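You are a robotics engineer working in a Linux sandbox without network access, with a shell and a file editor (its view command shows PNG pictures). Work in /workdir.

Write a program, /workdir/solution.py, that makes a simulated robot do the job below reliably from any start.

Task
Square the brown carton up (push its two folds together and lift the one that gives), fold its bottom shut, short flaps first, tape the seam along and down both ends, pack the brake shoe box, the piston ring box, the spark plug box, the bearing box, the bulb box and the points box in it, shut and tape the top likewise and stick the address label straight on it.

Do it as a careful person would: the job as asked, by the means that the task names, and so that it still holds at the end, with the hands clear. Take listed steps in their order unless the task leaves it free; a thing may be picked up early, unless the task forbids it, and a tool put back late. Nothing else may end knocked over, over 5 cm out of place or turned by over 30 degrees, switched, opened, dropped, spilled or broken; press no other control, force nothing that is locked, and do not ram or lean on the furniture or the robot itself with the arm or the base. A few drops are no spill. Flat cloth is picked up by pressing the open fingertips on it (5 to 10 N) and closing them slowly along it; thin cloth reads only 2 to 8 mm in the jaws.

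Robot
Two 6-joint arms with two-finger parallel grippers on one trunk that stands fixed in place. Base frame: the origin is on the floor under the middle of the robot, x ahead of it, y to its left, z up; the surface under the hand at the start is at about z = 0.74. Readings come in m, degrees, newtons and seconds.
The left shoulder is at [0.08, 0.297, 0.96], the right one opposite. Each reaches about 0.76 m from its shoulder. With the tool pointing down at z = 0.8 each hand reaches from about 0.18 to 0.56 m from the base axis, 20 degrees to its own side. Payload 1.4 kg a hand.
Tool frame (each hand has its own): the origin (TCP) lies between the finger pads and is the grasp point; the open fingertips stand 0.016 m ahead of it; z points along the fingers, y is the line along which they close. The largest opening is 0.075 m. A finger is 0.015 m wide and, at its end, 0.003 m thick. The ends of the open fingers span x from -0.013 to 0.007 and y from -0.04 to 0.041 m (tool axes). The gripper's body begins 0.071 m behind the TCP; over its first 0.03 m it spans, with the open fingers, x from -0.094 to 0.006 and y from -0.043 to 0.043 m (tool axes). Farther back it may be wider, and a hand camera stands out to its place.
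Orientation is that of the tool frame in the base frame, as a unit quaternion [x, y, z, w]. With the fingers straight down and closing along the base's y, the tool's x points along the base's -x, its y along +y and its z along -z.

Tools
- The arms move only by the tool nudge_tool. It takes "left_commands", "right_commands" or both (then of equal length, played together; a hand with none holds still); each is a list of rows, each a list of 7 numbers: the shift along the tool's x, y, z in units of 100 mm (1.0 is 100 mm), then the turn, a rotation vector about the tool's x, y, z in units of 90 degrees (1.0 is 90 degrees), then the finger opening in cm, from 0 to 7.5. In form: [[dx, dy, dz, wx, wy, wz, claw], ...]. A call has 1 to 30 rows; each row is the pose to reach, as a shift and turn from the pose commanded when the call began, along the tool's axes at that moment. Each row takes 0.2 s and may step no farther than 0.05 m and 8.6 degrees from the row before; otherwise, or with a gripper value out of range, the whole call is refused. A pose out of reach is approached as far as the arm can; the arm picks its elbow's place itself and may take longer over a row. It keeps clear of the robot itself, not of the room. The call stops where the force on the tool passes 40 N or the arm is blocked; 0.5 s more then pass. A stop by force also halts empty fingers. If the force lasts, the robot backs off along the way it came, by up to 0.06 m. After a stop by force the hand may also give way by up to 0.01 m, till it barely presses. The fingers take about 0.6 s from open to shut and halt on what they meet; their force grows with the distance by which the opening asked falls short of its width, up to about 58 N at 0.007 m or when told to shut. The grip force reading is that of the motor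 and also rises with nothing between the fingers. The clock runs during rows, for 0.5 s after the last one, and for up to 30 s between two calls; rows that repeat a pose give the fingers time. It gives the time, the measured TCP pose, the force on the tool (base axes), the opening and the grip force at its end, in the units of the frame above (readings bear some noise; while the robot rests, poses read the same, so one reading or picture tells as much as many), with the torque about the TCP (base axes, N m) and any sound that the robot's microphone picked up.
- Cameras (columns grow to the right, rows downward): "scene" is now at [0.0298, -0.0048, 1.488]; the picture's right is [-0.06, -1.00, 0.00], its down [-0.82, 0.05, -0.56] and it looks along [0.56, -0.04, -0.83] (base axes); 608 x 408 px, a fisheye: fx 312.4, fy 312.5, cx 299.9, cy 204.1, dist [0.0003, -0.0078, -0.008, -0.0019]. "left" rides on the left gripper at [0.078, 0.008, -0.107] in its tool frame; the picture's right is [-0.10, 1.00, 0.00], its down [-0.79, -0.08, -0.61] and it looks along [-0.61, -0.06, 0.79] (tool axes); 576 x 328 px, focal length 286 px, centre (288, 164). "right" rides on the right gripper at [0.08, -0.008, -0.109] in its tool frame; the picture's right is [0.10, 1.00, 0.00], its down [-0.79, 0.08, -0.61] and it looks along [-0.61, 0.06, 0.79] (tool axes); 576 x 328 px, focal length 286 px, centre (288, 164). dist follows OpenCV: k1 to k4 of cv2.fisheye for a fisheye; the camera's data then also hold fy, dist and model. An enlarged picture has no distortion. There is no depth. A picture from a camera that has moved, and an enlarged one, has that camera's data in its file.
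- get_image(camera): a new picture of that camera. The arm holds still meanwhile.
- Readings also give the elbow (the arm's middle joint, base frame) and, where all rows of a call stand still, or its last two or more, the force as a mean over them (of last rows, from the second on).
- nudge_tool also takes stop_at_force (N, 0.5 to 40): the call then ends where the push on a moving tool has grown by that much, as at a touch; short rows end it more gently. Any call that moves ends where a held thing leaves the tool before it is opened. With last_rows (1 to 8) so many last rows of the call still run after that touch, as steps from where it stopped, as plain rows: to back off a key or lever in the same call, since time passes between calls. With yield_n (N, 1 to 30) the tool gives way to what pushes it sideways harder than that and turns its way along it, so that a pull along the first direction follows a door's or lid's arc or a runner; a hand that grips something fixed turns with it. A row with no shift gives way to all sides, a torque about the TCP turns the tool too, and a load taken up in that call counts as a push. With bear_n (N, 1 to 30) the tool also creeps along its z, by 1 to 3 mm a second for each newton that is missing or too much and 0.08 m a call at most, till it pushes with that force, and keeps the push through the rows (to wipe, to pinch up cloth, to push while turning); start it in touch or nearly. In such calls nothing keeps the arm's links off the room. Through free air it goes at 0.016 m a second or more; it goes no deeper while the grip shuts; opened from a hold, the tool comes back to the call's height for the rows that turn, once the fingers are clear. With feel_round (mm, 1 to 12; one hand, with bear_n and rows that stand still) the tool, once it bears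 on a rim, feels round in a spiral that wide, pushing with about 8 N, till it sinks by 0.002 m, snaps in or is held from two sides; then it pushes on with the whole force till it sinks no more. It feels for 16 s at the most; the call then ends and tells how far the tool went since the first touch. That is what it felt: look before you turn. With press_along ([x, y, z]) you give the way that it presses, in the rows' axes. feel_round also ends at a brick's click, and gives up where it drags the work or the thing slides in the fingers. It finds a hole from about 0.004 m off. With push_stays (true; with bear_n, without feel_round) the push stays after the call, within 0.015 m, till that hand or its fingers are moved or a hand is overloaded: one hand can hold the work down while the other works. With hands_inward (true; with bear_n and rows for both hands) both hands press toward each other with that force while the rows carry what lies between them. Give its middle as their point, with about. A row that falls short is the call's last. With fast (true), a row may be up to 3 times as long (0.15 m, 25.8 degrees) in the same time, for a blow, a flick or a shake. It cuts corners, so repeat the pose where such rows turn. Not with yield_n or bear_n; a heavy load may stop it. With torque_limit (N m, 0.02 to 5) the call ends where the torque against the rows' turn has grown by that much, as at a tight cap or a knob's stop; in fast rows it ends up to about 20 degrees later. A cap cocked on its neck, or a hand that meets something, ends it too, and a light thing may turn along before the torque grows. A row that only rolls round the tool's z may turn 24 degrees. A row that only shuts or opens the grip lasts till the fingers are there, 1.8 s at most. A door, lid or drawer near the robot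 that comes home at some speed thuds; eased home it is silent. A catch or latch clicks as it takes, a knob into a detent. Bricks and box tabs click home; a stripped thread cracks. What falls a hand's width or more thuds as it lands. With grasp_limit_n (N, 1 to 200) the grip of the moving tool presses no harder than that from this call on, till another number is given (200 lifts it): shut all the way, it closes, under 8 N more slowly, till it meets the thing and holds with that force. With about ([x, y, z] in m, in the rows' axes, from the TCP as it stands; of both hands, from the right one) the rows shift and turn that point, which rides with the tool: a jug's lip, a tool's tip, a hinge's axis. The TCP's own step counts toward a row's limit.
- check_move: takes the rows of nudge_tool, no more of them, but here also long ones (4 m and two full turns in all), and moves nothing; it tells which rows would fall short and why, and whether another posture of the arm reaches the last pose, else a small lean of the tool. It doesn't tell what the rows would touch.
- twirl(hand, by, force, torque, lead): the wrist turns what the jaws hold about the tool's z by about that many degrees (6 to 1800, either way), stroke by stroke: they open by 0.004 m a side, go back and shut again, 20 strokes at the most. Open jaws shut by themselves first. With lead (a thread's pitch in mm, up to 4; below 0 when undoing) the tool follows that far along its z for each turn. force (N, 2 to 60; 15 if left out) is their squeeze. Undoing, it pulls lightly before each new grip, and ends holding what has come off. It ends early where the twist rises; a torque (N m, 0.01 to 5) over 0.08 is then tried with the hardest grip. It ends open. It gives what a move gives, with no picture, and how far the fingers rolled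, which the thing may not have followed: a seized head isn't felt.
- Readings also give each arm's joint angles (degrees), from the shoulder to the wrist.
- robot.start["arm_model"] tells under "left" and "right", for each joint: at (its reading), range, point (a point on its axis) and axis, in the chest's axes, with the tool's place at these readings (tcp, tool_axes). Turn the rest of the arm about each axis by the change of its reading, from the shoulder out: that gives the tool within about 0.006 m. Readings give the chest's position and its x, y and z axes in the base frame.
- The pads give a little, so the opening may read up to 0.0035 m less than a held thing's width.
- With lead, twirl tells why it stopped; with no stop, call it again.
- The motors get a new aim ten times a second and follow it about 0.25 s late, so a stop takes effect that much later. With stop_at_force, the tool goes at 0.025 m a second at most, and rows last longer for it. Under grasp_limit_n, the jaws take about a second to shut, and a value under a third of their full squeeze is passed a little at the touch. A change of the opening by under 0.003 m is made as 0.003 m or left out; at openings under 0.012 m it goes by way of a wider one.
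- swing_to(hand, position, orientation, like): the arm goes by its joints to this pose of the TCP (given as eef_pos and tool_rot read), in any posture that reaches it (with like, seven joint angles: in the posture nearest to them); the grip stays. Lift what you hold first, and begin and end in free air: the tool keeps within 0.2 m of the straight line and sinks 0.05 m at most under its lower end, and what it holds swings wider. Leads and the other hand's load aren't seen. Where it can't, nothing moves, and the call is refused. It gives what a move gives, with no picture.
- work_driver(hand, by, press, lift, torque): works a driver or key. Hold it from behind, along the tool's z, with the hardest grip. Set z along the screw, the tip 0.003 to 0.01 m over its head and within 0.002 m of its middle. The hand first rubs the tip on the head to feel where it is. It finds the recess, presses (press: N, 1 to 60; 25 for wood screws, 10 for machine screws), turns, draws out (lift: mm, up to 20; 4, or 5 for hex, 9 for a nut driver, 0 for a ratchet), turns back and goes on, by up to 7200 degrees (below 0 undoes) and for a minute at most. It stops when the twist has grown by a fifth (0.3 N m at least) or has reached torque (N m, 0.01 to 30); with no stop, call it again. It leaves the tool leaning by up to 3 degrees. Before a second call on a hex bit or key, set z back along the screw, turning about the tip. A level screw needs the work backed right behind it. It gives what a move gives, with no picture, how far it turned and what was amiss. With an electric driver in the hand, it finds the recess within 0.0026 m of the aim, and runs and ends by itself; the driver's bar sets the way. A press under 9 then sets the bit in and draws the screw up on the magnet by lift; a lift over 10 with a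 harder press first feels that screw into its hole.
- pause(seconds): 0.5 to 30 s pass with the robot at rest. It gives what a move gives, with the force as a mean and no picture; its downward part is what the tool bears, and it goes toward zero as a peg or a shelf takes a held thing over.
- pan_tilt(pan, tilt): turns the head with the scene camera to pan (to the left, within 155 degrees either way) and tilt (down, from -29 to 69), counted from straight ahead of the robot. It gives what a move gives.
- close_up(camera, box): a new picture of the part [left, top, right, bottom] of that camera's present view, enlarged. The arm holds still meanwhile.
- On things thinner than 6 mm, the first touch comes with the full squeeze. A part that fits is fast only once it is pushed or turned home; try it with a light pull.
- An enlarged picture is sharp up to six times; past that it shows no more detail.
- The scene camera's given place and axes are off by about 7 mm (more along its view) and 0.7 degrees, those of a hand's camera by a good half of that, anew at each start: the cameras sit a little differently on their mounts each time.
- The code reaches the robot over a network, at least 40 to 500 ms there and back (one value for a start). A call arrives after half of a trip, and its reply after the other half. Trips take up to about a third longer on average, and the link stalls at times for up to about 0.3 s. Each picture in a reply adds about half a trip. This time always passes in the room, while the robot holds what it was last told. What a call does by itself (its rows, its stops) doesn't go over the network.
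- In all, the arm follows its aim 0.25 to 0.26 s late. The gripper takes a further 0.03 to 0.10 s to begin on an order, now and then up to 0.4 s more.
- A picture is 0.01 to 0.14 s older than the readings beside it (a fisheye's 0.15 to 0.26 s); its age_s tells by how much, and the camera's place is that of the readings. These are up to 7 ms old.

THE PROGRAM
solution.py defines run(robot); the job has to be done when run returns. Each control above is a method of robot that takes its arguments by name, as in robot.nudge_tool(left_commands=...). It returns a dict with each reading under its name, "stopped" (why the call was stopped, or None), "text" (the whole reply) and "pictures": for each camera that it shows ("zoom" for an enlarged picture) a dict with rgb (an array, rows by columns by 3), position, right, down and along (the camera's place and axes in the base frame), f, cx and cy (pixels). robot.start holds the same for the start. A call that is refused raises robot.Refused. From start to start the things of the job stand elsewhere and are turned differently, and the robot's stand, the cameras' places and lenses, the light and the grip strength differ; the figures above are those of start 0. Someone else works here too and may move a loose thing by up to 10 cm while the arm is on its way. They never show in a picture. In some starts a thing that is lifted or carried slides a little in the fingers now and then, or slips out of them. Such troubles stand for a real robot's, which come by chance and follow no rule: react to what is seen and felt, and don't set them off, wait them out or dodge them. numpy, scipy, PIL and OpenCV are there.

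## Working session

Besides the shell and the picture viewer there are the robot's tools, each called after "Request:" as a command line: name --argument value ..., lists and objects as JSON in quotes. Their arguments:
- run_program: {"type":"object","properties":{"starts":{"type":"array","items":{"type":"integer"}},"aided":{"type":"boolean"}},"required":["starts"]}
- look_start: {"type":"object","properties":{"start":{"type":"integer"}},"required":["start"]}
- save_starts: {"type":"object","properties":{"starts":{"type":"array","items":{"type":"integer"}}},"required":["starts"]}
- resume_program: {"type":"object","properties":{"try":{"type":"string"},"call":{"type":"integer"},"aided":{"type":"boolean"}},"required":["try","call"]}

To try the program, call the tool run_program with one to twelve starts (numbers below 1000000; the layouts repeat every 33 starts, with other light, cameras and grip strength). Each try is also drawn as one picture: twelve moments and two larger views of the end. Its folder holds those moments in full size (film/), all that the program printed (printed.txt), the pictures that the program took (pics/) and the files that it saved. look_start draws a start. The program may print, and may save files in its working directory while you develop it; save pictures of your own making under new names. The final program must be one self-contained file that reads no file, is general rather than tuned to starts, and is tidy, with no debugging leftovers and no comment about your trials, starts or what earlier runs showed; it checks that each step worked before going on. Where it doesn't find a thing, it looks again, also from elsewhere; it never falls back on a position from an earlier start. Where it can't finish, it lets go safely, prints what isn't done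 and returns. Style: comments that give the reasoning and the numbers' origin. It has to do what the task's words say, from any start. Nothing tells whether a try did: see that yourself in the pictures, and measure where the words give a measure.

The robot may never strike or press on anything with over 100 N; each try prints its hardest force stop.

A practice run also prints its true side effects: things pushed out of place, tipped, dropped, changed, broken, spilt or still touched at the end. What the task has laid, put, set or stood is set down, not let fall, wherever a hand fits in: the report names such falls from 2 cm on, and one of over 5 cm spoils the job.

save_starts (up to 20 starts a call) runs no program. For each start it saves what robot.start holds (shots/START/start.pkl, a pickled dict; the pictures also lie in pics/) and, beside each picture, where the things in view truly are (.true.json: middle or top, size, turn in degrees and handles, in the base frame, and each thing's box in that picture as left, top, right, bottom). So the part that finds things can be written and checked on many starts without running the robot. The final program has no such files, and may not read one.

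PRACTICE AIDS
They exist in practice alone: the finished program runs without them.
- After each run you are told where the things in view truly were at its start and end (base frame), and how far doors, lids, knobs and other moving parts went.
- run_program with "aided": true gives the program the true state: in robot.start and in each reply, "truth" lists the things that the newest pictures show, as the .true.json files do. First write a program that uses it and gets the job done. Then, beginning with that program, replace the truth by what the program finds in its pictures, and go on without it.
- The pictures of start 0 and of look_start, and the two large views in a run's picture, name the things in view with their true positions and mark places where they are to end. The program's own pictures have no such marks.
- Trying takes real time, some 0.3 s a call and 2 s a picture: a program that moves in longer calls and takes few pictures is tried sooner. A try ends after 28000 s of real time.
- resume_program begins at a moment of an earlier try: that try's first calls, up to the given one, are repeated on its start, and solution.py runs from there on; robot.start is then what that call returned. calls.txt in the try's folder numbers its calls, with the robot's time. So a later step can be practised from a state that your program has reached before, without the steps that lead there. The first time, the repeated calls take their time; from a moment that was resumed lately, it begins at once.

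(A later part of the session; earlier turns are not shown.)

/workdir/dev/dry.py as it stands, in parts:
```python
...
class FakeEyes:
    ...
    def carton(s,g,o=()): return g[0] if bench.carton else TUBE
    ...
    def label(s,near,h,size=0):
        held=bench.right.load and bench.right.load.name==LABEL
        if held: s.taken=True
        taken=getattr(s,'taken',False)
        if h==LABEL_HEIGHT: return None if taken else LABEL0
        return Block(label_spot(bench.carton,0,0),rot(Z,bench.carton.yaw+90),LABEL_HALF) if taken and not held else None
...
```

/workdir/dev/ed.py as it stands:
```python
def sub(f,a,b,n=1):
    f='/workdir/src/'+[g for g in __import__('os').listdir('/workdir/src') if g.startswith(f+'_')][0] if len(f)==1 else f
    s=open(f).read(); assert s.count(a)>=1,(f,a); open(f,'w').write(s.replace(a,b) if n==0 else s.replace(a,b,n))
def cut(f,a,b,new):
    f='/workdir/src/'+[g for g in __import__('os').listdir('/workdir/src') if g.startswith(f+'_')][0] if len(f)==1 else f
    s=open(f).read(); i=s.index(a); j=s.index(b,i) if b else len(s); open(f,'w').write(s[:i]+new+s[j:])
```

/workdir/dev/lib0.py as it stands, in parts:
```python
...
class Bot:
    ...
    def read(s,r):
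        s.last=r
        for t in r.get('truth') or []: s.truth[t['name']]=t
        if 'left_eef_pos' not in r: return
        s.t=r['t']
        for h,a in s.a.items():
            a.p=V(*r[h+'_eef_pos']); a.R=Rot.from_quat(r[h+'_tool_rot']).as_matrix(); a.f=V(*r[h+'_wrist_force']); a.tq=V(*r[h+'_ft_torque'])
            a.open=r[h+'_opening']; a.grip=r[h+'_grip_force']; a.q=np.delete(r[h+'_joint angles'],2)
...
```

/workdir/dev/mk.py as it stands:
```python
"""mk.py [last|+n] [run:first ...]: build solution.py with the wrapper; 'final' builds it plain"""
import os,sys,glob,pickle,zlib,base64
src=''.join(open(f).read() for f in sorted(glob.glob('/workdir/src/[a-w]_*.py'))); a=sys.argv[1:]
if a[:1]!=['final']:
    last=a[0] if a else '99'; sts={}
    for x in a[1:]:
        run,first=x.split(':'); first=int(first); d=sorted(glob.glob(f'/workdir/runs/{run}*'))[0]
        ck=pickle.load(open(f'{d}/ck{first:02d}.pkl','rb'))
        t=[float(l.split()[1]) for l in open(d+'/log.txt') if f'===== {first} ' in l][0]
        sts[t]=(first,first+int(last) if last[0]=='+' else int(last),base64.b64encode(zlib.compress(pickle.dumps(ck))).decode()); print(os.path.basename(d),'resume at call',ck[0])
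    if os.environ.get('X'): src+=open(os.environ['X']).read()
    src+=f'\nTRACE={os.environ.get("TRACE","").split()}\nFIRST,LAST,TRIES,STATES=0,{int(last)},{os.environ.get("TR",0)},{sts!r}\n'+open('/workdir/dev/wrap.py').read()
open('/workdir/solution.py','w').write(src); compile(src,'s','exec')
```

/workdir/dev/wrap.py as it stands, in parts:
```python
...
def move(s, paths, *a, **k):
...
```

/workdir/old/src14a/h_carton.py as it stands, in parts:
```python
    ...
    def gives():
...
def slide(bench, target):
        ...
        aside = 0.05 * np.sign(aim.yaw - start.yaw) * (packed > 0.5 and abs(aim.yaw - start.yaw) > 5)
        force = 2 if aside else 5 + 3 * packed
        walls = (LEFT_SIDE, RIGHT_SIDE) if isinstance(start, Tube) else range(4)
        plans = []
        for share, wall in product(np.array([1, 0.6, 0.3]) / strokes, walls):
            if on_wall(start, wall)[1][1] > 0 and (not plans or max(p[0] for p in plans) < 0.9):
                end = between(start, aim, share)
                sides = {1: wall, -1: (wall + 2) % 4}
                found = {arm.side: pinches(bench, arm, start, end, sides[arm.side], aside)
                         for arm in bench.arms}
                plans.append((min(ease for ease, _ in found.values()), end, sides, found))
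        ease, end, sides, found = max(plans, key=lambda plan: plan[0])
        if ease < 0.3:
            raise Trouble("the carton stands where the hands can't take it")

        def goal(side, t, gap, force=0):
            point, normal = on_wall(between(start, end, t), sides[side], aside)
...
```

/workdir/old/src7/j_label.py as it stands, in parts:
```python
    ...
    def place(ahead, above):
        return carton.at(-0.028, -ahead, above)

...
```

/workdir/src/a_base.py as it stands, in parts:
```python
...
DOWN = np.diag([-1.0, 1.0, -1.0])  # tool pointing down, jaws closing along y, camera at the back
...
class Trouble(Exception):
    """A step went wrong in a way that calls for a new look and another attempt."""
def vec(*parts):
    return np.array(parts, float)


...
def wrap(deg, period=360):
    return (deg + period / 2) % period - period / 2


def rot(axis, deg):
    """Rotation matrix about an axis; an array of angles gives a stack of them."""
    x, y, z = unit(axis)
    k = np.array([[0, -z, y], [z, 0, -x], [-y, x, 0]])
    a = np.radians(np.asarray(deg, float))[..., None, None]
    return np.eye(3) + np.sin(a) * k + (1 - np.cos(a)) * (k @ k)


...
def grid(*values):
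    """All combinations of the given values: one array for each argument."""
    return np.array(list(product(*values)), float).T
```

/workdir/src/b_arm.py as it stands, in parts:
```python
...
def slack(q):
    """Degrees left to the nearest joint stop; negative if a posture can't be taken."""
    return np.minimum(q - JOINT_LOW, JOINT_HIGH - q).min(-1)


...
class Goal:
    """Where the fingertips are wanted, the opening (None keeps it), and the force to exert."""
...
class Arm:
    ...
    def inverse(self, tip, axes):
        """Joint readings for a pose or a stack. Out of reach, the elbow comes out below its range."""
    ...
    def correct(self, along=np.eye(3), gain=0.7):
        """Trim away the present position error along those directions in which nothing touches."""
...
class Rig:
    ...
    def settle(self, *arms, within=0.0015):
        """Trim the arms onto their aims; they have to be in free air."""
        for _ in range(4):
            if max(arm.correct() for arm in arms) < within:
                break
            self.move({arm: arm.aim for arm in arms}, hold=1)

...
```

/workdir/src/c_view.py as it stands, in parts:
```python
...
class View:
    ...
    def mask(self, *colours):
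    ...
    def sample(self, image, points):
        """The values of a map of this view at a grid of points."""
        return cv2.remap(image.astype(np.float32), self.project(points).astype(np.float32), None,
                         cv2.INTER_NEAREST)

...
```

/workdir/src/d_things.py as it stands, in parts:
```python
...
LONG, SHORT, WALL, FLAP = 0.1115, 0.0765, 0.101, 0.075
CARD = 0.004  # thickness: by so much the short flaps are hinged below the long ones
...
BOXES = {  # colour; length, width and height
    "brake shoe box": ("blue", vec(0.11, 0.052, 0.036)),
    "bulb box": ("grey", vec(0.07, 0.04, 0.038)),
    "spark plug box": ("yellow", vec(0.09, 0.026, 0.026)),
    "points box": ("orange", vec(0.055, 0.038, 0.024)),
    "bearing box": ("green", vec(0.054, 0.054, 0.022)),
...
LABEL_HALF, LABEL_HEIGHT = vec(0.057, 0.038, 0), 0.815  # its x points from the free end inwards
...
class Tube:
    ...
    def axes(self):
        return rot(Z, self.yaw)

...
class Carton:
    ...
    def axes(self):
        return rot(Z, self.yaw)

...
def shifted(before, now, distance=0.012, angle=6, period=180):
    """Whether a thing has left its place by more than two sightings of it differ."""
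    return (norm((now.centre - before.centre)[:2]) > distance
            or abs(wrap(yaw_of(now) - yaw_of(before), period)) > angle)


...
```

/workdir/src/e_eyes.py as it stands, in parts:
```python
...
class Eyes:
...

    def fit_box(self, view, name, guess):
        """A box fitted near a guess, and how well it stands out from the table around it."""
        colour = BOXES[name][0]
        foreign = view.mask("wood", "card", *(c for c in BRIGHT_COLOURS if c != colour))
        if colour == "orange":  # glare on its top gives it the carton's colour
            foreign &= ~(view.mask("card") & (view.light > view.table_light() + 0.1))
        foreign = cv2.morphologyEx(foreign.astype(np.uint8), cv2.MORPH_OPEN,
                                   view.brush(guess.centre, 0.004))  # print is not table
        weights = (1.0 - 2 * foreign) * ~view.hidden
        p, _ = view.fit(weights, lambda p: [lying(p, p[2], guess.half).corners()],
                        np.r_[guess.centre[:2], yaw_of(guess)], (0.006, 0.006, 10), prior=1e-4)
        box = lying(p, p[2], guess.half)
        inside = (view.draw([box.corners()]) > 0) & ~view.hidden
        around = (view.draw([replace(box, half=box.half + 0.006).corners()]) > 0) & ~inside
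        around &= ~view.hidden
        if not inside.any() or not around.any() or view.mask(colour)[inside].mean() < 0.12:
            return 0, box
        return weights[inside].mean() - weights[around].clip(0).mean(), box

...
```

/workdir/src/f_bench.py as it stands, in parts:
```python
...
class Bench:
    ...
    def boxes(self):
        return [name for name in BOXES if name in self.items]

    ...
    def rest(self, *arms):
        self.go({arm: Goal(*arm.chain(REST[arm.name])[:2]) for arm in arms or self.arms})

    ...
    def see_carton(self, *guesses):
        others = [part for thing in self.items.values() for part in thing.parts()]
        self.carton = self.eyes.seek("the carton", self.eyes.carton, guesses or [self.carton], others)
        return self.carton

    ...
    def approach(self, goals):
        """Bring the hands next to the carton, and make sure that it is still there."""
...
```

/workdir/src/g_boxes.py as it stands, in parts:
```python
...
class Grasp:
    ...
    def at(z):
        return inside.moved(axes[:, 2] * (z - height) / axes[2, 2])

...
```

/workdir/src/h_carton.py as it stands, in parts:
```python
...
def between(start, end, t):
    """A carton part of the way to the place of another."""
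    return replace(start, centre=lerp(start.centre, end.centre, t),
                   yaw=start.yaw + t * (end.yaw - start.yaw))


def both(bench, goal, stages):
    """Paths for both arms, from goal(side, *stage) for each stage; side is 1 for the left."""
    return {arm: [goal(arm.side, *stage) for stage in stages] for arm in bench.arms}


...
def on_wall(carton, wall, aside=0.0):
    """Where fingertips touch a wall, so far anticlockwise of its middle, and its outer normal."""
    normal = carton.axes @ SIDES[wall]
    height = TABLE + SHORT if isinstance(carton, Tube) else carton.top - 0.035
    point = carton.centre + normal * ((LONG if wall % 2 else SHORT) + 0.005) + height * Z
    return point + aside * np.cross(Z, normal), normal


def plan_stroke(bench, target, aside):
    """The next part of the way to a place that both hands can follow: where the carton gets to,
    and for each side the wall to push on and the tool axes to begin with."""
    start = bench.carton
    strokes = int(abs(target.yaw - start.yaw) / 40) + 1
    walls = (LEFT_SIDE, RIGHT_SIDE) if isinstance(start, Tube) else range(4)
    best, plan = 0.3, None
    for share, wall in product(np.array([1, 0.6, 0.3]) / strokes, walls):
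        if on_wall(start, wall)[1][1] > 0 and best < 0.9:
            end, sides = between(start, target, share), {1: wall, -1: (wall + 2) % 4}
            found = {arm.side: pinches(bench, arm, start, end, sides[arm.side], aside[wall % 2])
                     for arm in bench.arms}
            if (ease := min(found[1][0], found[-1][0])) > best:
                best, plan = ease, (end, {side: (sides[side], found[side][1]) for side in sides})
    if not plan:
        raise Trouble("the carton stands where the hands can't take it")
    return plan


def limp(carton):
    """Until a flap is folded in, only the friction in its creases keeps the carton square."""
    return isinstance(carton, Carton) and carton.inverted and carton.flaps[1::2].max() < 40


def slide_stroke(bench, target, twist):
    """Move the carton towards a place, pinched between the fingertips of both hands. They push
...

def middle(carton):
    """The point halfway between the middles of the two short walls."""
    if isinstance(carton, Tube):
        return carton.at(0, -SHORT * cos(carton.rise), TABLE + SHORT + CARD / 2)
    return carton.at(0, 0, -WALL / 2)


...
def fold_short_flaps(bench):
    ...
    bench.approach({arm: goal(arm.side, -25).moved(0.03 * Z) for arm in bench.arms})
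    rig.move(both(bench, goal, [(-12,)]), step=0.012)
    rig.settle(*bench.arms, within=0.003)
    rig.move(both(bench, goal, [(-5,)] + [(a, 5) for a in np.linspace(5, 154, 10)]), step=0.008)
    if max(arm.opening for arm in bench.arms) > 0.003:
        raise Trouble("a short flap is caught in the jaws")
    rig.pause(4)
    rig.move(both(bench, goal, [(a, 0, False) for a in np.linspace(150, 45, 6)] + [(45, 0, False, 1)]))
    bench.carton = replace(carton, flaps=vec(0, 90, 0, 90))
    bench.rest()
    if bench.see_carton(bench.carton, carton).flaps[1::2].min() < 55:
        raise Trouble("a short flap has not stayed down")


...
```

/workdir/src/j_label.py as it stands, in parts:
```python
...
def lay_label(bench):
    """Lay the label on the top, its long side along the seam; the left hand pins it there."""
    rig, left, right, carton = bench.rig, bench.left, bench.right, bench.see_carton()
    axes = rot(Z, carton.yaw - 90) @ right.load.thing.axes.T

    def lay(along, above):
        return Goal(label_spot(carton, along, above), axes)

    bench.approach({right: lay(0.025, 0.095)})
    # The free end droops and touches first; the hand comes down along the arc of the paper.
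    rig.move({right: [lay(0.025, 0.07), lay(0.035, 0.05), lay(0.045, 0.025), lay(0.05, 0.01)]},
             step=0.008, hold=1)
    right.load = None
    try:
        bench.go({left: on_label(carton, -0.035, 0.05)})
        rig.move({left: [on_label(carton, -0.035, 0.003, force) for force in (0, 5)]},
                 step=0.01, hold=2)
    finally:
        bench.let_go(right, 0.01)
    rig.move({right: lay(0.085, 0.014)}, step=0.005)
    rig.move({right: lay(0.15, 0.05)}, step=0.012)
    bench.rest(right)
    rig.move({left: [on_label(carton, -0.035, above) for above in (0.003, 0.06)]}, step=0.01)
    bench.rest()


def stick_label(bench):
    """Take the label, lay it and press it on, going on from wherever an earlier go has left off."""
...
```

View /workdir/v/m.png

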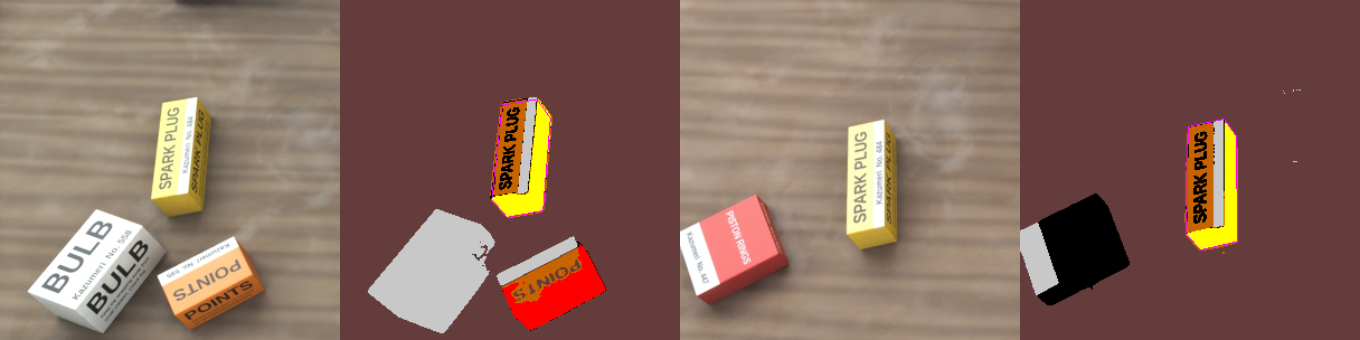

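```bash
cd /workdir/dev; cat > e_.py <<'E'
exec(open('/workdir/dev/ed.py').read())
sub('e','''        if colour == "orange":  # glare on its top gives it the carton's colour''','''        if colour in ("orange", "yellow"):  # glare on their tops gives them the carton's colour''')
sub('e','''    def fit_box(self, view, name, guess):''','''    def short_flaps_down(self, carton):
        """The outline doesn't tell, as the camera sees upright short flaps nearly edge on. Shut,
        they are brighter than the gap between them, by 0.5 or more in the logarithm."""
        view = self.view(carton.at(0, 0, 0), 0.4)
        square = grid(np.linspace(0, 0.06, 8), np.linspace(-0.015, 0.015, 8), [0]).T @ carton.axes.T
        points = vec(*(carton.at(0, along, -CARD) + square for along in (0, -0.07, 0.07)))
        gap, *flaps = np.median(view.sample(view.light, points), 1)
        return min(flaps) > gap + 0.2 and view.sample(view.mask("card"), points[1:]).mean(1).min() > 0.6

    def fit_box(self, view, name, guess):''')
sub('h','''    bench.carton = replace(carton, flaps=vec(0, 90, 0, 90))
    bench.rest()
    if bench.see_carton(bench.carton, carton).flaps[1::2].min() < 55:
        raise''','''    bench.rest()
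    if not bench.eyes.short_flaps_down(bench.see_carton(replace(carton, flaps=vec(0, 90, 0, 90)))):
        bench.carton = replace(bench.carton, flaps=np.zeros(4))
        raise''')
E
python e_.py; cat ../src/j_label.py; grep -n "=====\|PRINT\|heard" ../runs/099_start47/log.txt | cut -c1-180 | grep -v "rip\|snap"; tail -22 ../runs/099_start47/log.txt | grep "label\|carton \["
```

```text
# ------------------------------------------------------------------------------------------ label

LABEL_INSET = 0.04  # from the label's middle to the fingertips, on its free end
LABEL_YAW = 105  # of the carton, so that the right hand can hold the label along the seam


def label_spot(carton, along, above):
    """A point over the half of the top that is to bear the label, the one nearer the right arm."""
    return carton.at(-0.028, along, above)


def take_label(bench):
    """Pinch the end that overhangs the feeder and draw the label off."""
    rig, arm, eyes = bench.rig, bench.right, bench.eyes
    slide(bench, replace(bench.carton, centre=bench.spot, yaw=LABEL_YAW))
    label = bench.label = eyes.seek("the label", eyes.label, bench.label.centre, LABEL_HEIGHT)
    inwards = label.axes[:, 0]
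    tip = label.centre - LABEL_INSET * inwards
    # The jaws are above and below it, the fingers dipping by 30 degrees and swung aside for reach.
    swings = np.arange(-45, 11, 5.0)
    axes = label.axes @ rot(Y, 30) @ rot(Z, swings) @ frame(X, Z)
    ease = np.min([bench.ease(arm, tip + by, axes, bench.things(bench.feeder), 0.03) for by in
                   (0, -0.05 * inwards, 0.12 * Z - 0.1 * inwards)], 0)
    grasp = Goal(tip, axes[np.argmax(np.minimum(ease, 2) - 0.02 * abs(swings))], 0.022)
    bench.go({arm: grasp.moved(0.06 * Z - 0.05 * inwards, jaws=0.03)})
    rig.move({arm: grasp.moved(-0.045 * inwards, jaws=0.03)}, step=0.015)
    rig.settle(arm)
    for back in (0, 0.006, 0.012):
        for _ in range(2):
            rig.move({arm: grasp.moved(-back * inwards)}, step=0.008, hold=1)
            arm.correct()
        rig.grip(arm, 0, 20)
        if arm.opening < 0.003:  # or else the jaws have the feeder's lip as well
            break
        rig.grip(arm, grasp.jaws)
    else:
        rig.move({arm: grasp.moved(-0.05 * inwards)}, step=0.008)
        raise Trouble("the label can't be taken without its feeder")
    arm.load = Load(LABEL, Block(0.03 * Z, grasp.axes.T @ label.axes, vec(0.055, 0.04, 0.03)))
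    rig.move({arm: arm.aim.moved(0.12 * Z - 0.1 * inwards)}, step=0.008)
    bench.rest(arm)
    if eyes.label(label.centre, LABEL_HEIGHT):
        arm.load = None
        raise Trouble("the label has stayed on its feeder")


def on_label(carton, along, above, force=0):
    return Goal(label_spot(carton, along, above), tilted(-45, 45, -60), 0, -force * Z)


def lay_label(bench):
    """Lay the label on the top, its long side along the seam; the left hand pins it there."""
    rig, left, right, carton = bench.rig, bench.left, bench.right, bench.see_carton()
    axes = rot(Z, carton.yaw - 90) @ right.load.thing.axes.T

    def lay(along, above):
        return Goal(label_spot(carton, along, above), axes)

    bench.approach({right: lay(0.025, 0.095)})
    # The free end droops and touches first; the hand comes down along the arc of the paper.
    rig.move({right: [lay(0.025, 0.07), lay(0.035, 0.05), lay(0.045, 0.025), lay(0.05, 0.01)]},
             step=0.008, hold=1)
    right.load = None
    try:
        bench.go({left: on_label(carton, -0.035, 0.05)})
        rig.move({left: [on_label(carton, -0.035, 0.003, force) for force in (0, 5)]},
                 step=0.01, hold=2)
    finally:
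        bench.let_go(right, 0.01)
    rig.move({right: lay(0.085, 0.014)}, step=0.005)
    rig.move({right: lay(0.15, 0.05)}, step=0.012)
    bench.rest(right)
    rig.move({left: [on_label(carton, -0.035, above) for above in (0.003, 0.06)]}, step=0.01)
    bench.rest()


def stick_label(bench):
    """Take the label, lay it and press it on, going on from wherever an earlier go has left off."""
    rig, left, eyes = bench.rig, bench.left, bench.eyes
    if not bench.right.load and not eyes.label(bench.see_carton().centre, bench.carton.top + CARD):
        take_label(bench)
    if bench.right.load:
        lay_label(bench)
    carton = bench.see_carton()
    label = eyes.seek("the label", eyes.label, carton.centre, carton.top + CARD)
    middle = (label.centre - carton.centre) @ carton.axes[:, 1]
    bench.approach({left: on_label(carton, middle, 0.05)})
    for along in middle + vec(0, 0.04, -0.04):  # spot by spot; wiping would drag the label along
        stages = ((0.02, 0), (0.003, 0), (0.003, 6))
        rig.move({left: [on_label(carton, along, *stage) for stage in stages]}, step=0.01, hold=2)
        rig.move({left: [on_label(carton, along, *stage) for stage in stages[1::-1]]}, step=0.01)
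    rig.move({left: left.aim.moved(0.04 * Z)})
    bench.rest()
    label = eyes.seek("the label", eyes.label, carton.centre, carton.top + CARD)
    if abs(wrap(yaw_of(label) - carton.yaw, 90)) > 8:
        print("The label is not straight.")


1:  0    0.0 ===== 0 looking over the table real 0
47: 70  107.1 ===== 1 making room real 130
79: 97  166.8 PRINT stopped in row 7 (left hand): the held thing left the tool; the commanded pose is now the measured one; trying again
91:110  189.6 PRINT the spark plug box has slipped out of the hand; trying again
164:183  321.1 PRINT stopped in row 7 (left hand): the held thing left the tool; the commanded pose is now the measured one; trying again
186:209  371.9 ===== 2 squaring the carton real 365
257:282  536.8 ===== 3 standing it on its top real 523
280:306  583.2 ===== 4 folding the short bottom flaps real 567
360:396  815.0 PRINT the carton does not go to its place; trying again
362:399  818.7 ===== 4 folding the short bottom flaps real 746
409:451  942.2 ===== 5 folding the long bottom flaps real 841
450:500 1052.7 ===== 6 taping the bottom real 928
573:615 1263.2 ===== 7 laying the carton down real 1199
614:660 1366.3 ===== 8 standing it upright real 1285
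629:675 1395.1 ===== 9 packing the boxes real 1313
764:816 1671.1 ===== 10 folding the short top flaps real 1580
788:843 1737.5 ===== 11 folding the long top flaps real 1640
824:884 1834.8 ===== 12 taping the top real 1727
935:986 2021.8 ===== 13 sticking on the label real 2013
964:1025 2106.7 PRINT the label has stayed on its feeder; trying again
966:1028 2110.7 ===== 13 sticking on the label real 2109
974:1034 2122.7 PRINT stopped in row 3 (right hand): the force on the tool passed its limit at 49 N (the readings are from after the stop); the commanded pose is now the measured o
979:1042 2136.2 ===== 13 sticking on the label real 2143
989:1056 2153.7 PRINT a pose was out of reach; trying again
993:1063 2166.1 ===== 13 sticking on the label real 2185
1002:1076 2179.9 PRINT Stopped: stopped in row 15 (right hand): the arm was blocked (forearm on something outside); the commanded pose is now the measured one. Not done: sticking o
1079 2184.0 TRUE label feeder [0.482, -0.397, 0.777] -85.0 0
```

```bash
cd /workdir/dev; ./l 099_start47 306 451 | grep " carton" | cut -c1-140 | awk '{print $1,$5,$6,$7,$8,$(NF-4),$(NF-3),$(NF-2),$NF}' | tr '\n' ';' | cut -c1-2200; echo; ./l 099_start47 1005 1080 | cut -c1-130 | grep -v TRUE | head -40; ls ../runs/099_start47 | grep label
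```

```text
306 [0.408 0.028 9. -4.125 T[0.406 0.035 0.866] t90;307 [0.408 0.028 9.5 -4.5 T[0.406 0.035 0.866] t90;313 [0.408 0.028 9.5 -4.5 T[0.406 0.035 0.866] t90;317 [0.449 0.033 28.75 -20.625 T[0.434 0.057 0.866] t90;324 [0.449 0.033 28.5 -20.625 T[0.434 0.057 0.866] t90;329 [0.415 0.026 8.75 -19.688 T[0.41 0.053 0.866] t90;332 [0.416 0.027 8.75 -19.5 T[0.41 0.053 0.866] t90;336 [0.434 0.032 26. -11.812 T[0.426 0.048 0.866] t90;342 [0.435 0.032 26. -11.438 T[0.426 0.048 0.866] t90;346 [0.432 0.044 24.75 7.688 T[0.434 0.035 0.866] t90;352 [0.431 0.045 24.25 7.125 T[0.434 0.035 0.866] t90;356 [0.41 0.034 11.25 7.5 T[0.412 0.024 0.866] t90;362 [0.41 0.034 11.25 7.312 T[0.412 0.024 0.866] t90;366 [0.408 0.034 12. 7.688 T[0.411 0.022 0.866] t90;369 [0.408 0.034 11.75 7.875 T[0.411 0.022 0.866] t90;373 [0.406 0.032 9.25 9.188 T[0.408 0.019 0.866] t90;379 [0.406 0.031 9.5 8.625 T[0.408 0.019 0.866] t90;383 [0.401 0.028 6.5 8.062 T[0.402 0.016 0.866] t90;386 [0.401 0.028 6.5 8.062 T[0.402 0.016 0.866] t90;390 [0.39 0.029 2.75 7.688 T[0.391 0.017 0.866] t90;393 [0.39 0.029 2.75 7.5 T[0.391 0.017 0.866] t90;396 carton does not go to its place; again;400 [0.398 0.03 6.75 8.438 T[0.4 0.016 0.866] t90;406 [0.398 0.03 6.5 8.812 T[0.4 0.016 0.866] t90;410 [0.395 0.029 2. 7.688 T[0.396 0.017 0.866] t90;416 [0.395 0.029 2. 7.5 T[0.396 0.017 0.866] t90;420 [0.423 0.031 13. -19.312 T[0.416 0.056 0.866] t90;424 [0.423 0.03 13. -19.875 T[0.416 0.056 0.866] t90;428 [0.407 0.03 11. 6.938 T[0.409 0.023 0.866] t90;434 [0.407 0.031 11.25 6.938 T[0.409 0.023 0.866] t90;438 [0.406 0.028 8.25 4.5 T[0.407 0.021 0.866] t90;444 [0.406 0.028 8.25 3.938 T[0.407 0.021 0.866] t90;451 [0.405 0.025 8.25 0.188 T[0.406 0.024 0.866] t90;

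1007 2060.7 carton None T[0.418 0.184 0.792] y86 t90 btf=90 ftf=90 ltf=90 rtf=90
1010 2065.8 carton Carton [0.413 0.034 85.125 2.812 90. 90. 90. 90.] T[0.418 0.184 0.792] y86 t90 btf=90 ftf=90 ltf=90 rtf=90
1013 2073.2 l [0.34 0.095 0.808] e[0 0 0] r1 F2 r [0.479 -0.038 0.811] e[0 -2 3] r1 F2 
1014 2075.3 l [0.335 0.123 0.807] e[2 -1 -1] r1 r [0.482 -0.06 0.811] e[-5 5 3] r1 
1016 2080.7 carton Carton [0.411 0.028 104.75 2.062 90. 90. 90. 90.] T[0.366 0.174 0.792] y106 t90 btf=90 ftf=90 ltf=90 rtf=90
1017 2080.7 label [0.455 -0.403 0.815] y4 err [-1. -4. 0.] -1
1019 2090.0 r [0.37 -0.409 0.815] e[0 0 0] r2 o30.0 
1020 2092.2 r [0.413 -0.407 0.816] e[-2 0 1] r1 o21.9 
1021 2093.3 r [0.415 -0.406 0.815] e[1 0 0] r1 o21.9 
1022 2095.9 r [0.423 -0.409 0.829] e[8 -3 14] r4 
1023 2100.8 r [0.317 -0.41 0.93] e[2 2 -5] r1 
1025 2106.7 label [0.378 -0.527 0.815] y-21 err [-129. -226. -287.] 70 tilt 90
1025 2106.7 PRINT the label has stayed on its feeder; trying again
1026 2108.4 l [0.484 0.413 1.139] e[0 -1 0] r0 r [0.499 -0.302 1.139] e[0 0 0] r0 
1028 2110.7 ===== 13 sticking on the label real 2109
1029 2110.7 carton Carton [0.411 0.029 105.25 1.875 90. 90. 90. 90.] T[0.366 0.174 0.792] y106 t90 btf=90 ftf=90 ltf=90 rtf=90
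1030 2110.7 label None
1030 2110.7 > take_label
1031 2110.7 carton Carton [0.411 0.029 105.5 1.875 90. 90. 90. 90.] T[0.366 0.174 0.792] y106 t90 btf=90 ftf=90 ltf=90 rtf=90
1032 2110.7 label [0.376 -0.526 0.815] y-21 err [-130. -224. -287.] 70 tilt 90
1034 2122.7 ! stopped in row 3 (right hand): the force on the tool passed its limit at 49 N 
1034 2122.7 r [0.315 -0.472 0.874] e[0 0 0] r0 o30.3 
1034 2122.7 PRINT stopped in row 3 (right hand): the force on the tool passed its limit at 49 N 
1035 2124.0 l [0.483 0.413 1.142] e[0 0 0] r0 r [0.313 -0.472 0.87] e[-2 1 -4] r1 o30.3 
1036 2125.6 r [0.3 -0.462 0.897] e[-4 -2 -7] r2 o30.3 
1037 2127.2 r [0.293 -0.449 0.93] e[-1 -2 -6] r1 o30.3 
1038 2128.7 r [0.282 -0.437 0.959] e[0 -3 -7] r1 o30.3 
1042 2136.2 ===== 13 sticking on the label real 2143
1043 2136.2 carton Carton [0.411 0.029 105.5 1.875 90. 90. 90. 90.] T[0.366 0.174 0.792] y106 t90 btf=90 ftf=90 ltf=90 rtf=90
1044 2136.2 label None
1044 2136.2 > take_label
1045 2136.2 carton Carton [0.411 0.029 105.25 1.875 90. 90. 90. 90.] T[0.366 0.174 0.792] y106 t90 btf=90 ftf=90 ltf=90 rtf=90
1046 2136.2 label None
1049 2141.4 label None
1052 2144.0 label [0.271 -0.557 0.815] y-63 err [-224. -240. -282.] 28 tilt 90
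1056 2153.7 ! right hand out of reach, approached as far as the arm can: row 6 (row 6: the arm would meet the robot's body; short 
1056 2153.7 r [0.229 -0.478 0.826] e[0 0 0] r0 o30.3 
1056 2153.7 PRINT a pose was out of reach; trying again
1057 2155.1 l [0.482 0.414 1.143] e[0 0 0] r0 r [0.23 -0.479 0.827] e[2 0 1] r0 o30.3 
1058 2156.7 r [0.229 -0.463 0.857] e[0 -2 1] r4 o30.3 
o007_label.jpg
o060_label.jpg
o1017_label.jpg
o1025_label.jpg
o1030_label.jpg
o1032_label.jpg
o1044_label.jpg
o1046_label.jpg
o1049_label.jpg
o1052_label.jpg
o1065_label.jpg
o1067_label.jpg
o1070_label.jpg
o1073_label.jpg
o988_label.jpg
```

```bash
cd /workdir/dev; cat > e_.py <<'E'
exec(open('/workdir/dev/ed.py').read())
sub('j','''    if eyes.label(label.centre, LABEL_HEIGHT):
        arm.load = None''','''    if (seen := eyes.label(label.centre, LABEL_HEIGHT)) and not shifted(label, seen, 0.04, 20):
        arm.load = None''')
E
python e_.py; cat > x1.py <<'E'

def slide(bench, target):
    bench.see_carton(); bench.see_carton()
E
X=x1.py TR=1 python mk.py +1 099_start47:4
```

```text
099_start47 resume at call 306
```

Request:
resume_program --try "099_start47" --call 329 --aided true

```text
start 47: the program ran to its end; ended at 681 s after 23 calls; force stops 0; side effects: none; picture: runs/102_start47/film.png
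truly, at the start (base frame, m): brown carton middle [0.383, 0.077, 0.742], turned -77.0 degrees; brake shoe box middle [0.527, 0.4, 0.758], turned 1.0 degrees; brown carton inside top [0.339, 0.067, 0.818], turned -77.0 degrees; piston ring box middle [0.52, 0.306, 0.749], turned 87.0 degrees; spark plug box middle [0.401, 0.445, 0.753], turned -42.0 degrees; bearing box middle [0.609, 0.11, 0.751], turned 81.0 degrees; bulb box middle [0.339, 0.272, 0.759], turned 37.0 degrees; points box middle [0.701, 0.329, 0.752], turned -59.0 degrees; address label middle [0.456, -0.399, 0.815], turned -85.0 degrees; label feeder middle [0.482, -0.397, 0.777], turned -85.0 degrees; brown carton left wall middle [0.375, 0.111, 0.748], turned to 2.0 degrees (shut 90.0, open 0.0); brown carton left bottom flap middle [0.292, 0.092, 0.748], turned to 0.0 degrees (shut 90.0, open 0.0); brown carton left top flap middle [0.458, 0.13, 0.748], turned to 0.0 degrees (shut 90.0, open 0.0); brown carton front bottom flap middle [0.296, 0.057, 0.742], turned to 0.0 degrees (shut 90.0, open 0.0); red tape gun middle [0.49, -0.223, 0.769], turned 7.0 degrees; brown carton front top flap middle [0.47, 0.097, 0.742], turned to 0.0 degrees (shut 90.0, open 0.0)
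truly, at the end (base frame, m): brown carton middle [0.31, 0.0, 0.866], turned -43.0 degrees; brake shoe box middle [0.551, 0.48, 0.758], turned 14.0 degrees; brown carton inside top [0.363, 0.056, 0.911], turned -43.0 degrees; piston ring box middle [0.387, 0.512, 0.749], turned -60.0 degrees; spark plug box middle [0.418, 0.452, 0.753], turned 29.0 degrees; bearing box middle [0.296, 0.482, 0.751], turned 29.0 degrees; bulb box middle [0.324, 0.404, 0.759], turned 15.0 degrees; points box middle [0.701, 0.329, 0.752], turned -59.0 degrees; address label middle [0.456, -0.399, 0.815], turned -85.0 degrees; brown carton right bottom flap middle [0.465, -0.057, 0.951], turned to -3.4 degrees (shut 90.0, open 0.0); brown carton right wall middle [0.464, -0.055, 0.866], turned to 59.2 degrees (shut 90.0, open 0.0); label feeder middle [0.482, -0.397, 0.777], turned -85.0 degrees; red tape gun middle [0.49, -0.223, 0.769], turned 7.0 degrees; brown carton back bottom flap middle [0.457, 0.044, 0.955], turned to 0.5 degrees (shut 90.0, open 0.0); brown carton front bottom flap middle [0.305, -0.006, 0.954], turned to -12.4 degrees (shut 90.0, open 0.0); brown carton left bottom flap middle [0.301, 0.105, 0.951], turned to -8.6 degrees (shut 90.0, open 0.0)
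truly, parts that move: brown carton left wall turns from 90 (shut) to 0 (open) degrees: 2 at the start, 2 to 135 on the way, 59.2 at the end; brown carton left bottom flap turns from 90 (shut) to 0 (open) degrees: 0 at the start, -30.2 to 0.4 on the way, -8.6 at the end; brown carton left top flap turns from 90 (shut) to 0 (open) degrees: 0 at the start, 0 to 0.1 on the way, 0.1 at the end; brown carton front bottom flap turns from 90 (shut) to 0 (open) degrees: 0 at the start, -30.1 to 0.2 on the way, -12.4 at the end; brown carton front top flap turns from 90 (shut) to 0 (open) degrees: 0 at the start, 0 to 1.2 on the way, 1 at the end; brown carton right wall turns from 90 (shut) to 0 (open) degrees: 2 at the start, 2 to 135 on the way, 59.2 at the end; brown carton right bottom flap turns from 90 (shut) to 0 (open) degrees: -0 at the start, -19 to 7.3 on the way, -3.4 at the end; brown carton back top flap turns from 90 (shut) to 0 (open) degrees: 0 at the start, -0.1 to 0 on the way, -0.1 at the end
Stopped: stopped in row 15 (left hand): the held thing left the tool; the commanded pose is now the measured one. Not done: folding the short bottom flaps, folding the long bottom flaps, taping the bottom, laying the carton down, standing it upright, packing the boxes, folding the short top flaps, folding the long top flaps, taping the top, sticking on the label, putting the tape gun back
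calls 329 t 680.7 real 511
```

Request:
resume_program --try "099_start47" --call 373 --aided true

```text
start 47: the program ran to its end; ended at 787 s after 19 calls; force stops 0; side effects: none; picture: runs/103_start47/film.png
truly, at the start (base frame, m): brown carton middle [0.383, 0.077, 0.742], turned -77.0 degrees; brake shoe box middle [0.527, 0.4, 0.758], turned 1.0 degrees; brown carton inside top [0.339, 0.067, 0.818], turned -77.0 degrees; piston ring box middle [0.52, 0.306, 0.749], turned 87.0 degrees; spark plug box middle [0.401, 0.445, 0.753], turned -42.0 degrees; bearing box middle [0.609, 0.11, 0.751], turned 81.0 degrees; bulb box middle [0.339, 0.272, 0.759], turned 37.0 degrees; points box middle [0.701, 0.329, 0.752], turned -59.0 degrees; address label middle [0.456, -0.399, 0.815], turned -85.0 degrees; label feeder middle [0.482, -0.397, 0.777], turned -85.0 degrees; brown carton left wall middle [0.375, 0.111, 0.748], turned to 2.0 degrees (shut 90.0, open 0.0); brown carton left bottom flap middle [0.292, 0.092, 0.748], turned to 0.0 degrees (shut 90.0, open 0.0); brown carton left top flap middle [0.458, 0.13, 0.748], turned to 0.0 degrees (shut 90.0, open 0.0); brown carton front bottom flap middle [0.296, 0.057, 0.742], turned to 0.0 degrees (shut 90.0, open 0.0); red tape gun middle [0.49, -0.223, 0.769], turned 7.0 degrees; brown carton front top flap middle [0.47, 0.097, 0.742], turned to 0.0 degrees (shut 90.0, open 0.0)
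truly, at the end (base frame, m): brown carton middle [0.329, 0.021, 0.866], turned -81.0 degrees; brake shoe box middle [0.551, 0.48, 0.758], turned 14.0 degrees; brown carton inside top [0.405, 0.034, 0.911], turned -81.0 degrees; piston ring box middle [0.387, 0.512, 0.749], turned -60.0 degrees; spark plug box middle [0.418, 0.452, 0.753], turned 29.0 degrees; bearing box middle [0.296, 0.482, 0.751], turned 29.0 degrees; bulb box middle [0.324, 0.404, 0.759], turned 15.0 degrees; points box middle [0.701, 0.329, 0.752], turned -59.0 degrees; address label middle [0.456, -0.399, 0.815], turned -85.0 degrees; brown carton right bottom flap middle [0.419, -0.043, 0.906], turned to 100.9 degrees (shut 90.0, open 0.0); brown carton right wall middle [0.424, -0.08, 0.866], turned to 87.4 degrees (shut 90.0, open 0.0); label feeder middle [0.482, -0.397, 0.777], turned -85.0 degrees; red tape gun middle [0.49, -0.223, 0.769], turned 7.0 degrees; brown carton back bottom flap middle [0.482, 0.04, 0.955], turned to -0.2 degrees (shut 90.0, open 0.0); brown carton front bottom flap middle [0.329, 0.021, 0.955], turned to 0.3 degrees (shut 90.0, open 0.0); brown carton left wall middle [0.387, 0.141, 0.866], turned to 87.4 degrees (shut 90.0, open 0.0)
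truly, parts that move: brown carton left wall turns from 90 (shut) to 0 (open) degrees: 2 at the start, 2 to 110.4 on the way, 87.4 at the end; brown carton left bottom flap turns from 90 (shut) to 0 (open) degrees: 0 at the start, 0 to 156.7 on the way, 100.5 at the end; brown carton left top flap turns from 90 (shut) to 0 (open) degrees: 0 at the start, 0 to 0.1 on the way, 0.1 at the end; brown carton front bottom flap turns from 90 (shut) to 0 (open) degrees: 0 at the start, -0.5 to 0.3 on the way, 0.3 at the end; brown carton front top flap turns from 90 (shut) to 0 (open) degrees: 0 at the start, 0 to 0.9 on the way, 0.8 at the end; brown carton right bottom flap turns from 90 (shut) to 0 (open) degrees: 0.2 at the start, 0.2 to 158 on the way, 100.9 at the end; brown carton back bottom flap turns from 90 (shut) to 0 (open) degrees: -0.2 at the start, -0.2 to -0.2 on the way, -0.2 at the end; brown carton back wall turns from 90 (shut) to 0 (open) degrees: 109.6 at the start, 69.6 to 109.6 on the way, 92.6 at the end
calls 325 t 785.8 real 108
```

```bash
cd /workdir/dev; cat > e_.py <<'E'
exec(open('/workdir/dev/ed.py').read())
cut('h','def limp(carton):','def middle(carton):','''def slide_stroke(bench, target):
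    """Move the carton towards a place, pinched between the fingertips of both hands."""
    rig, start = bench.rig, bench.carton
    # Packed, it takes 0.25 N m to turn, more than the fingertips' friction gives. So they then
    # push 5 cm off the walls' middles, as a couple.
    packed = 1 - len(bench.boxes()) / len(BOXES)
    couple = packed > 0.5 and abs(target.yaw - start.yaw) > 5
    aside = 0.05 * couple * np.sign(target.yaw - start.yaw)
    force = 2 if couple else 5 + 3 * packed
    end, hands = plan_stroke(bench, target, aside)

    def goal(side, t, gap, force=0):
        wall, axes = hands[side]
        point, normal = on_wall(between(start, end, t), wall, aside)
        return Goal(point + gap * normal, rot(Z, t * (end.yaw - start.yaw) / 2) @ axes, 0,
                    -force * normal)

    bench.approach({arm: goal(arm.side, 0, 0.025) for arm in bench.arms})
    rig.move(both(bench, goal, [(0, 0)] + [(t, 0, force) for t in np.linspace(0, 1, 5)]),
             step=0.008, turn=2, hold=1)
    for arm in bench.arms:  # make up for the lag in the ways in which the carton gives
        normal = on_wall(end, hands[arm.side][0])[1]
        arm.correct([np.cross(Z, normal), Z] + [normal] * int(couple), gain=0.6)
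    rig.move(both(bench, goal, [(1, 0, force)] * 3 + [(1, 0), (1, 0.03)]), step=0.012)
    bench.carton = end
    bench.rest()


def carry_by_flaps(bench, target):
    """Move the open carton by its two short flaps. The jaws set its shape as well as its place."""
    rig, start = bench.rig, bench.carton

    def pose(side, tilt, t, above, jaws=None):
        carton = between(start, target, t)
        axes = rot(Z, carton.yaw + (1 - t) * start.skew) @ rot(Y, -tilt) @ DOWN
        return Goal(carton.at(0, side * LONG, FLAP - 0.027 + above), axes, jaws)

    def ease(arm, tilt):
        poses = [pose(arm.side, tilt, *stage) for stage in product((0, 0.5, 1), (0, 0.06))]
        return min(20, *(slack(arm.inverse(p.tip, p.axes)) for p in poses)) - 0.1 * abs(tilt)

    tilts = {arm.side: max(range(-20, 60, 5), key=lambda tilt: ease(arm, tilt)) for arm in bench.arms}

    def goal(side, *stage):
        return pose(side, tilts[side], *stage)

    bench.approach({arm: goal(arm.side, 0, 0.06, 0.06) for arm in bench.arms})
    rig.move(both(bench, goal, [(0, 0)]), step=0.012)
    rig.settle(*bench.arms, within=0.002)
    rig.move(both(bench, goal, [(0, 0, 0)]), hold=4, grasp_limit_n=30)
    rig.move(both(bench, goal, [(t, 0.012) for t in np.linspace(0, 1, 5)]), step=0.008, turn=2, hold=1)
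    rig.settle(*bench.arms, within=0.003)
    rig.move(both(bench, goal, [(1, -0.004)]), step=0.005, hold=1)
    rig.move(both(bench, goal, [(1, -0.004, 0.04)]), hold=4)
    rig.move(both(bench, goal, [(1, 0.06)]), step=0.015)
    bench.carton = replace(target, skew=0)
    bench.rest()


def slide(bench, target):
    """Bring the carton to a place. Until a flap is folded in, only the friction in its creases
    keeps it square, and any push shears it; folding the flaps puts right up to 9 degrees."""
    for _ in range(8):
        carton = bench.see_carton()
        limp = isinstance(carton, Carton) and carton.inverted and carton.flaps[1::2].max() < 40
        if not shifted(carton, target, 0.016, 5) and not (limp and abs(carton.skew) > 6):
            return
        turn = wrap(target.yaw - carton.yaw, 180)
        (carry_by_flaps if limp else slide_stroke)(bench, replace(target, yaw=carton.yaw + turn))
    raise Trouble("the carton does not go to its place")


''')
sub('h','sides[arm.side], aside[wall % 2])','sides[arm.side], aside)')
E
cat ed.py; python e_.py; grep -n "limp" ../src/*.py | cut -c1-80; TR=1 python mk.py +1 099_start47:4
```

```text
def sub(f,a,b,n=1):
    f='/workdir/src/'+[g for g in __import__('os').listdir('/workdir/src') if g.startswith(f+'_')][0] if len(f)==1 else f
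    s=open(f).read(); assert s.count(a)>=1,(f,a); open(f,'w').write(s.replace(a,b) if n==0 else s.replace(a,b,n))
def cut(f,a,b,new):
    f='/workdir/src/'+[g for g in __import__('os').listdir('/workdir/src') if g.startswith(f+'_')][0] if len(f)==1 else f
    s=open(f).read(); i=s.index(a); j=s.index(b,i) if b else len(s); open(f,'w').write(s[:i]+new+s[j:])
../src/h_carton.py:252:        limp = isinstance(carton, Carton) and carton.inve
../src/h_carton.py:253:        if not shifted(carton, target, 0.016, 5) and not 
../src/h_carton.py:256:        (carry_by_flaps if limp else slide_stroke)(bench,
099_start47 resume at call 306
```

Request:
resume_program --try "099_start47" --call 317 --aided true

```text
start 47: the program ran to its end; ended at 673 s after 34 calls; force stops 0; side effects: none; picture: runs/104_start47/film.png
truly, at the start (base frame, m): brown carton middle [0.383, 0.077, 0.742], turned -77.0 degrees; brake shoe box middle [0.527, 0.4, 0.758], turned 1.0 degrees; brown carton inside top [0.339, 0.067, 0.818], turned -77.0 degrees; piston ring box middle [0.52, 0.306, 0.749], turned 87.0 degrees; spark plug box middle [0.401, 0.445, 0.753], turned -42.0 degrees; bearing box middle [0.609, 0.11, 0.751], turned 81.0 degrees; bulb box middle [0.339, 0.272, 0.759], turned 37.0 degrees; points box middle [0.701, 0.329, 0.752], turned -59.0 degrees; address label middle [0.456, -0.399, 0.815], turned -85.0 degrees; label feeder middle [0.482, -0.397, 0.777], turned -85.0 degrees; brown carton left wall middle [0.375, 0.111, 0.748], turned to 2.0 degrees (shut 90.0, open 0.0); brown carton left bottom flap middle [0.292, 0.092, 0.748], turned to 0.0 degrees (shut 90.0, open 0.0); brown carton left top flap middle [0.458, 0.13, 0.748], turned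 to 0.0 degrees (shut 90.0, open 0.0); brown carton front bottom flap middle [0.296, 0.057, 0.742], turned to 0.0 degrees (shut 90.0, open 0.0); red tape gun middle [0.49, -0.223, 0.769], turned 7.0 degrees; brown carton front top flap middle [0.47, 0.097, 0.742], turned to 0.0 degrees (shut 90.0, open 0.0)
truly, at the end (base frame, m): brown carton middle [0.33, 0.015, 0.866], turned -79.0 degrees; brake shoe box middle [0.551, 0.48, 0.758], turned 14.0 degrees; brown carton inside top [0.406, 0.03, 0.911], turned -79.0 degrees; piston ring box middle [0.387, 0.512, 0.749], turned -60.0 degrees; spark plug box middle [0.418, 0.452, 0.753], turned 29.0 degrees; bearing box middle [0.296, 0.482, 0.751], turned 29.0 degrees; bulb box middle [0.324, 0.404, 0.759], turned 15.0 degrees; points box middle [0.701, 0.329, 0.752], turned -59.0 degrees; address label middle [0.456, -0.399, 0.815], turned -85.0 degrees; brown carton right bottom flap middle [0.422, -0.046, 0.906], turned to 101.5 degrees (shut 90.0, open 0.0); brown carton right wall middle [0.428, -0.083, 0.866], turned to 87.4 degrees (shut 90.0, open 0.0); label feeder middle [0.482, -0.397, 0.777], turned -85.0 degrees; red tape gun middle [0.49, -0.223, 0.769], turned 7.0 degrees; brown carton back bottom flap middle [0.483, 0.038, 0.955], turned to -0.4 degrees (shut 90.0, open 0.0); brown carton front bottom flap middle [0.33, 0.015, 0.955], turned to 0.3 degrees (shut 90.0, open 0.0); brown carton left wall middle [0.385, 0.136, 0.866], turned to 87.4 degrees (shut 90.0, open 0.0)
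truly, parts that move: brown carton left wall turns from 90 (shut) to 0 (open) degrees: 2 at the start, 2 to 135 on the way, 87.4 at the end; brown carton left bottom flap turns from 90 (shut) to 0 (open) degrees: 0 at the start, 0 to 161.5 on the way, 101.5 at the end; brown carton left top flap turns from 90 (shut) to 0 (open) degrees: 0 at the start, 0 to 0.1 on the way, 0.1 at the end; brown carton front bottom flap turns from 90 (shut) to 0 (open) degrees: 0 at the start, -0.4 to 0.3 on the way, 0.3 at the end; brown carton front top flap turns from 90 (shut) to 0 (open) degrees: 0 at the start, 0 to 0 on the way, 0 at the end; brown carton right wall turns from 90 (shut) to 0 (open) degrees: 2 at the start, 2 to 135 on the way, 87.4 at the end; brown carton right bottom flap turns from 90 (shut) to 0 (open) degrees: -0 at the start, -0 to 157.5 on the way, 101.5 at the end; brown carton back top flap turns from 90 (shut) to 0 (open) degrees: 0 at the start, 0 to 0 on the way, 0 at the end
calls 340 t 672.2 real 483
```

```bash
cd /workdir/dev; ./l 104 | grep -v TRUE | head -40
```

```text
308 610.1 ===== 4 folding the short bottom flaps real 426
308 610.1 > fold_short_flaps
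309 610.1 carton Carton [0.448 0.034 28. -19.875 3.75 -1.25 0. 0.] T[0.434 0.057 0.866] y29 t90
311 616.9 l [0.393 0.133 1.023] e[-3 0 -2] r0 o60.6 r [0.502 -0.065 1.029] e[1 -1 4] r1 o60.3 
312 618.1 l [0.393 0.133 1.023] e[-2 1 -2] r0 o60.6 r [0.499 -0.066 1.019] e[-1 -1 -6] r1 o60.3 
313 619.3 l [0.395 0.132 1.025] e[-1 0 0] r1 o60.6 r [0.5 -0.065 1.023] e[0 0 -2] r0 o60.3 
314 620.5 l [0.395 0.133 1.025] e[-1 0 0] r1 o60.6 r [0.501 -0.064 1.026] e[0 0 1] r0 o60.3 
315 620.5 carton Carton [0.448 0.034 28. -20.062 3.75 -1.25 0. 0.] T[0.434 0.057 0.866] y29 t90
316 622.8 l [0.397 0.132 0.964] e[1 -1 -1] r0 o60.6 r [0.501 -0.063 0.96] e[0 1 -5] r1 o60.3 
317 624.0 l [0.397 0.132 0.964] e[1 -1 -1] r0 o60.6 r [0.501 -0.063 0.961] e[0 1 -4] r1 o60.3 
318 625.2 l [0.396 0.132 0.964] e[1 -1 -1] r0 o60.6 r [0.501 -0.065 0.963] e[1 0 -2] r1 o60.3 
319 626.9 l [0.397 0.132 0.963] e[1 0 -2] r0 o25.5 r [0.5 -0.065 0.966] e[0 0 1] r1 o25.5 
320 630.7 l [0.393 0.138 0.976] e[3 -2 -1] r1 o2.7 r [0.428 -0.079 0.977] e[-1 1 0] r2 o3.0 
321 632.5 l [0.39 0.14 0.964] e[0 1 3] r1 o2.7 r [0.428 -0.077 0.968] e[-2 3 7] r1 o3.0 
322 634.8 l [0.39 0.14 0.964] e[0 0 3] r1 o39.9 r [0.427 -0.078 0.965] e[-2 1 4] r1 o39.9 
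323 636.6 l [0.387 0.142 1.025] e[-3 2 0] r1 o39.9 r [0.426 -0.08 1.028] e[-3 0 3] r1 o39.9 
325 640.0 carton Carton [0.407 0.03 10.25 -1.688 -2.5 0. 0. 0.] T[0.406 0.032 0.866] y11 t90
327 645.4 l [0.364 0.151 1.004] e[-1 1 -4] r1 o39.9 r [0.406 -0.098 1.005] e[-2 0 -2] r1 o39.9 
328 646.6 l [0.363 0.149 1.004] e[-1 -1 -3] r1 o39.9 r [0.406 -0.098 1.005] e[-2 -1 -2] r1 o39.9 
329 647.8 l [0.363 0.149 1.004] e[-2 0 -3] r1 o39.9 r [0.406 -0.098 1.005] e[-1 -1 -2] r1 o39.9 
330 648.9 l [0.364 0.149 1.008] e[-1 0 0] r1 o39.9 r [0.408 -0.098 1.007] e[1 0 0] r1 o39.9 
331 648.9 carton Carton [0.407 0.03 10. -1.5 -2.5 0. 0. 0.] T[0.406 0.032 0.866] y11 t90
332 650.9 l [0.367 0.136 0.994] e[0 -2 11] r1 o39.9 r [0.406 -0.085 0.988] e[1 1 6] r1 o39.9 
333 652.1 l [0.366 0.136 0.985] e[-1 -2 2] r1 o39.9 r [0.406 -0.085 0.985] e[1 1 3] r1 o39.9 
335 660.1 l [0.368 0.116 0.865] e[-7 9 2] r2 F5 r [0.402 -0.061 0.867] e[-2 -6 4] r0 F5 
337 668.8 l [0.365 0.158 0.986] e[0 0 -11] r1 r [0.413 -0.103 0.985] e[-1 2 -12] r1 
339 672.2 carton Carton [0.406 0.026 10.25 -2.625 -2.5 90. 1.25 90.] T[0.405 0.03 0.866] y11 t90
340 672.2 END real 483
```

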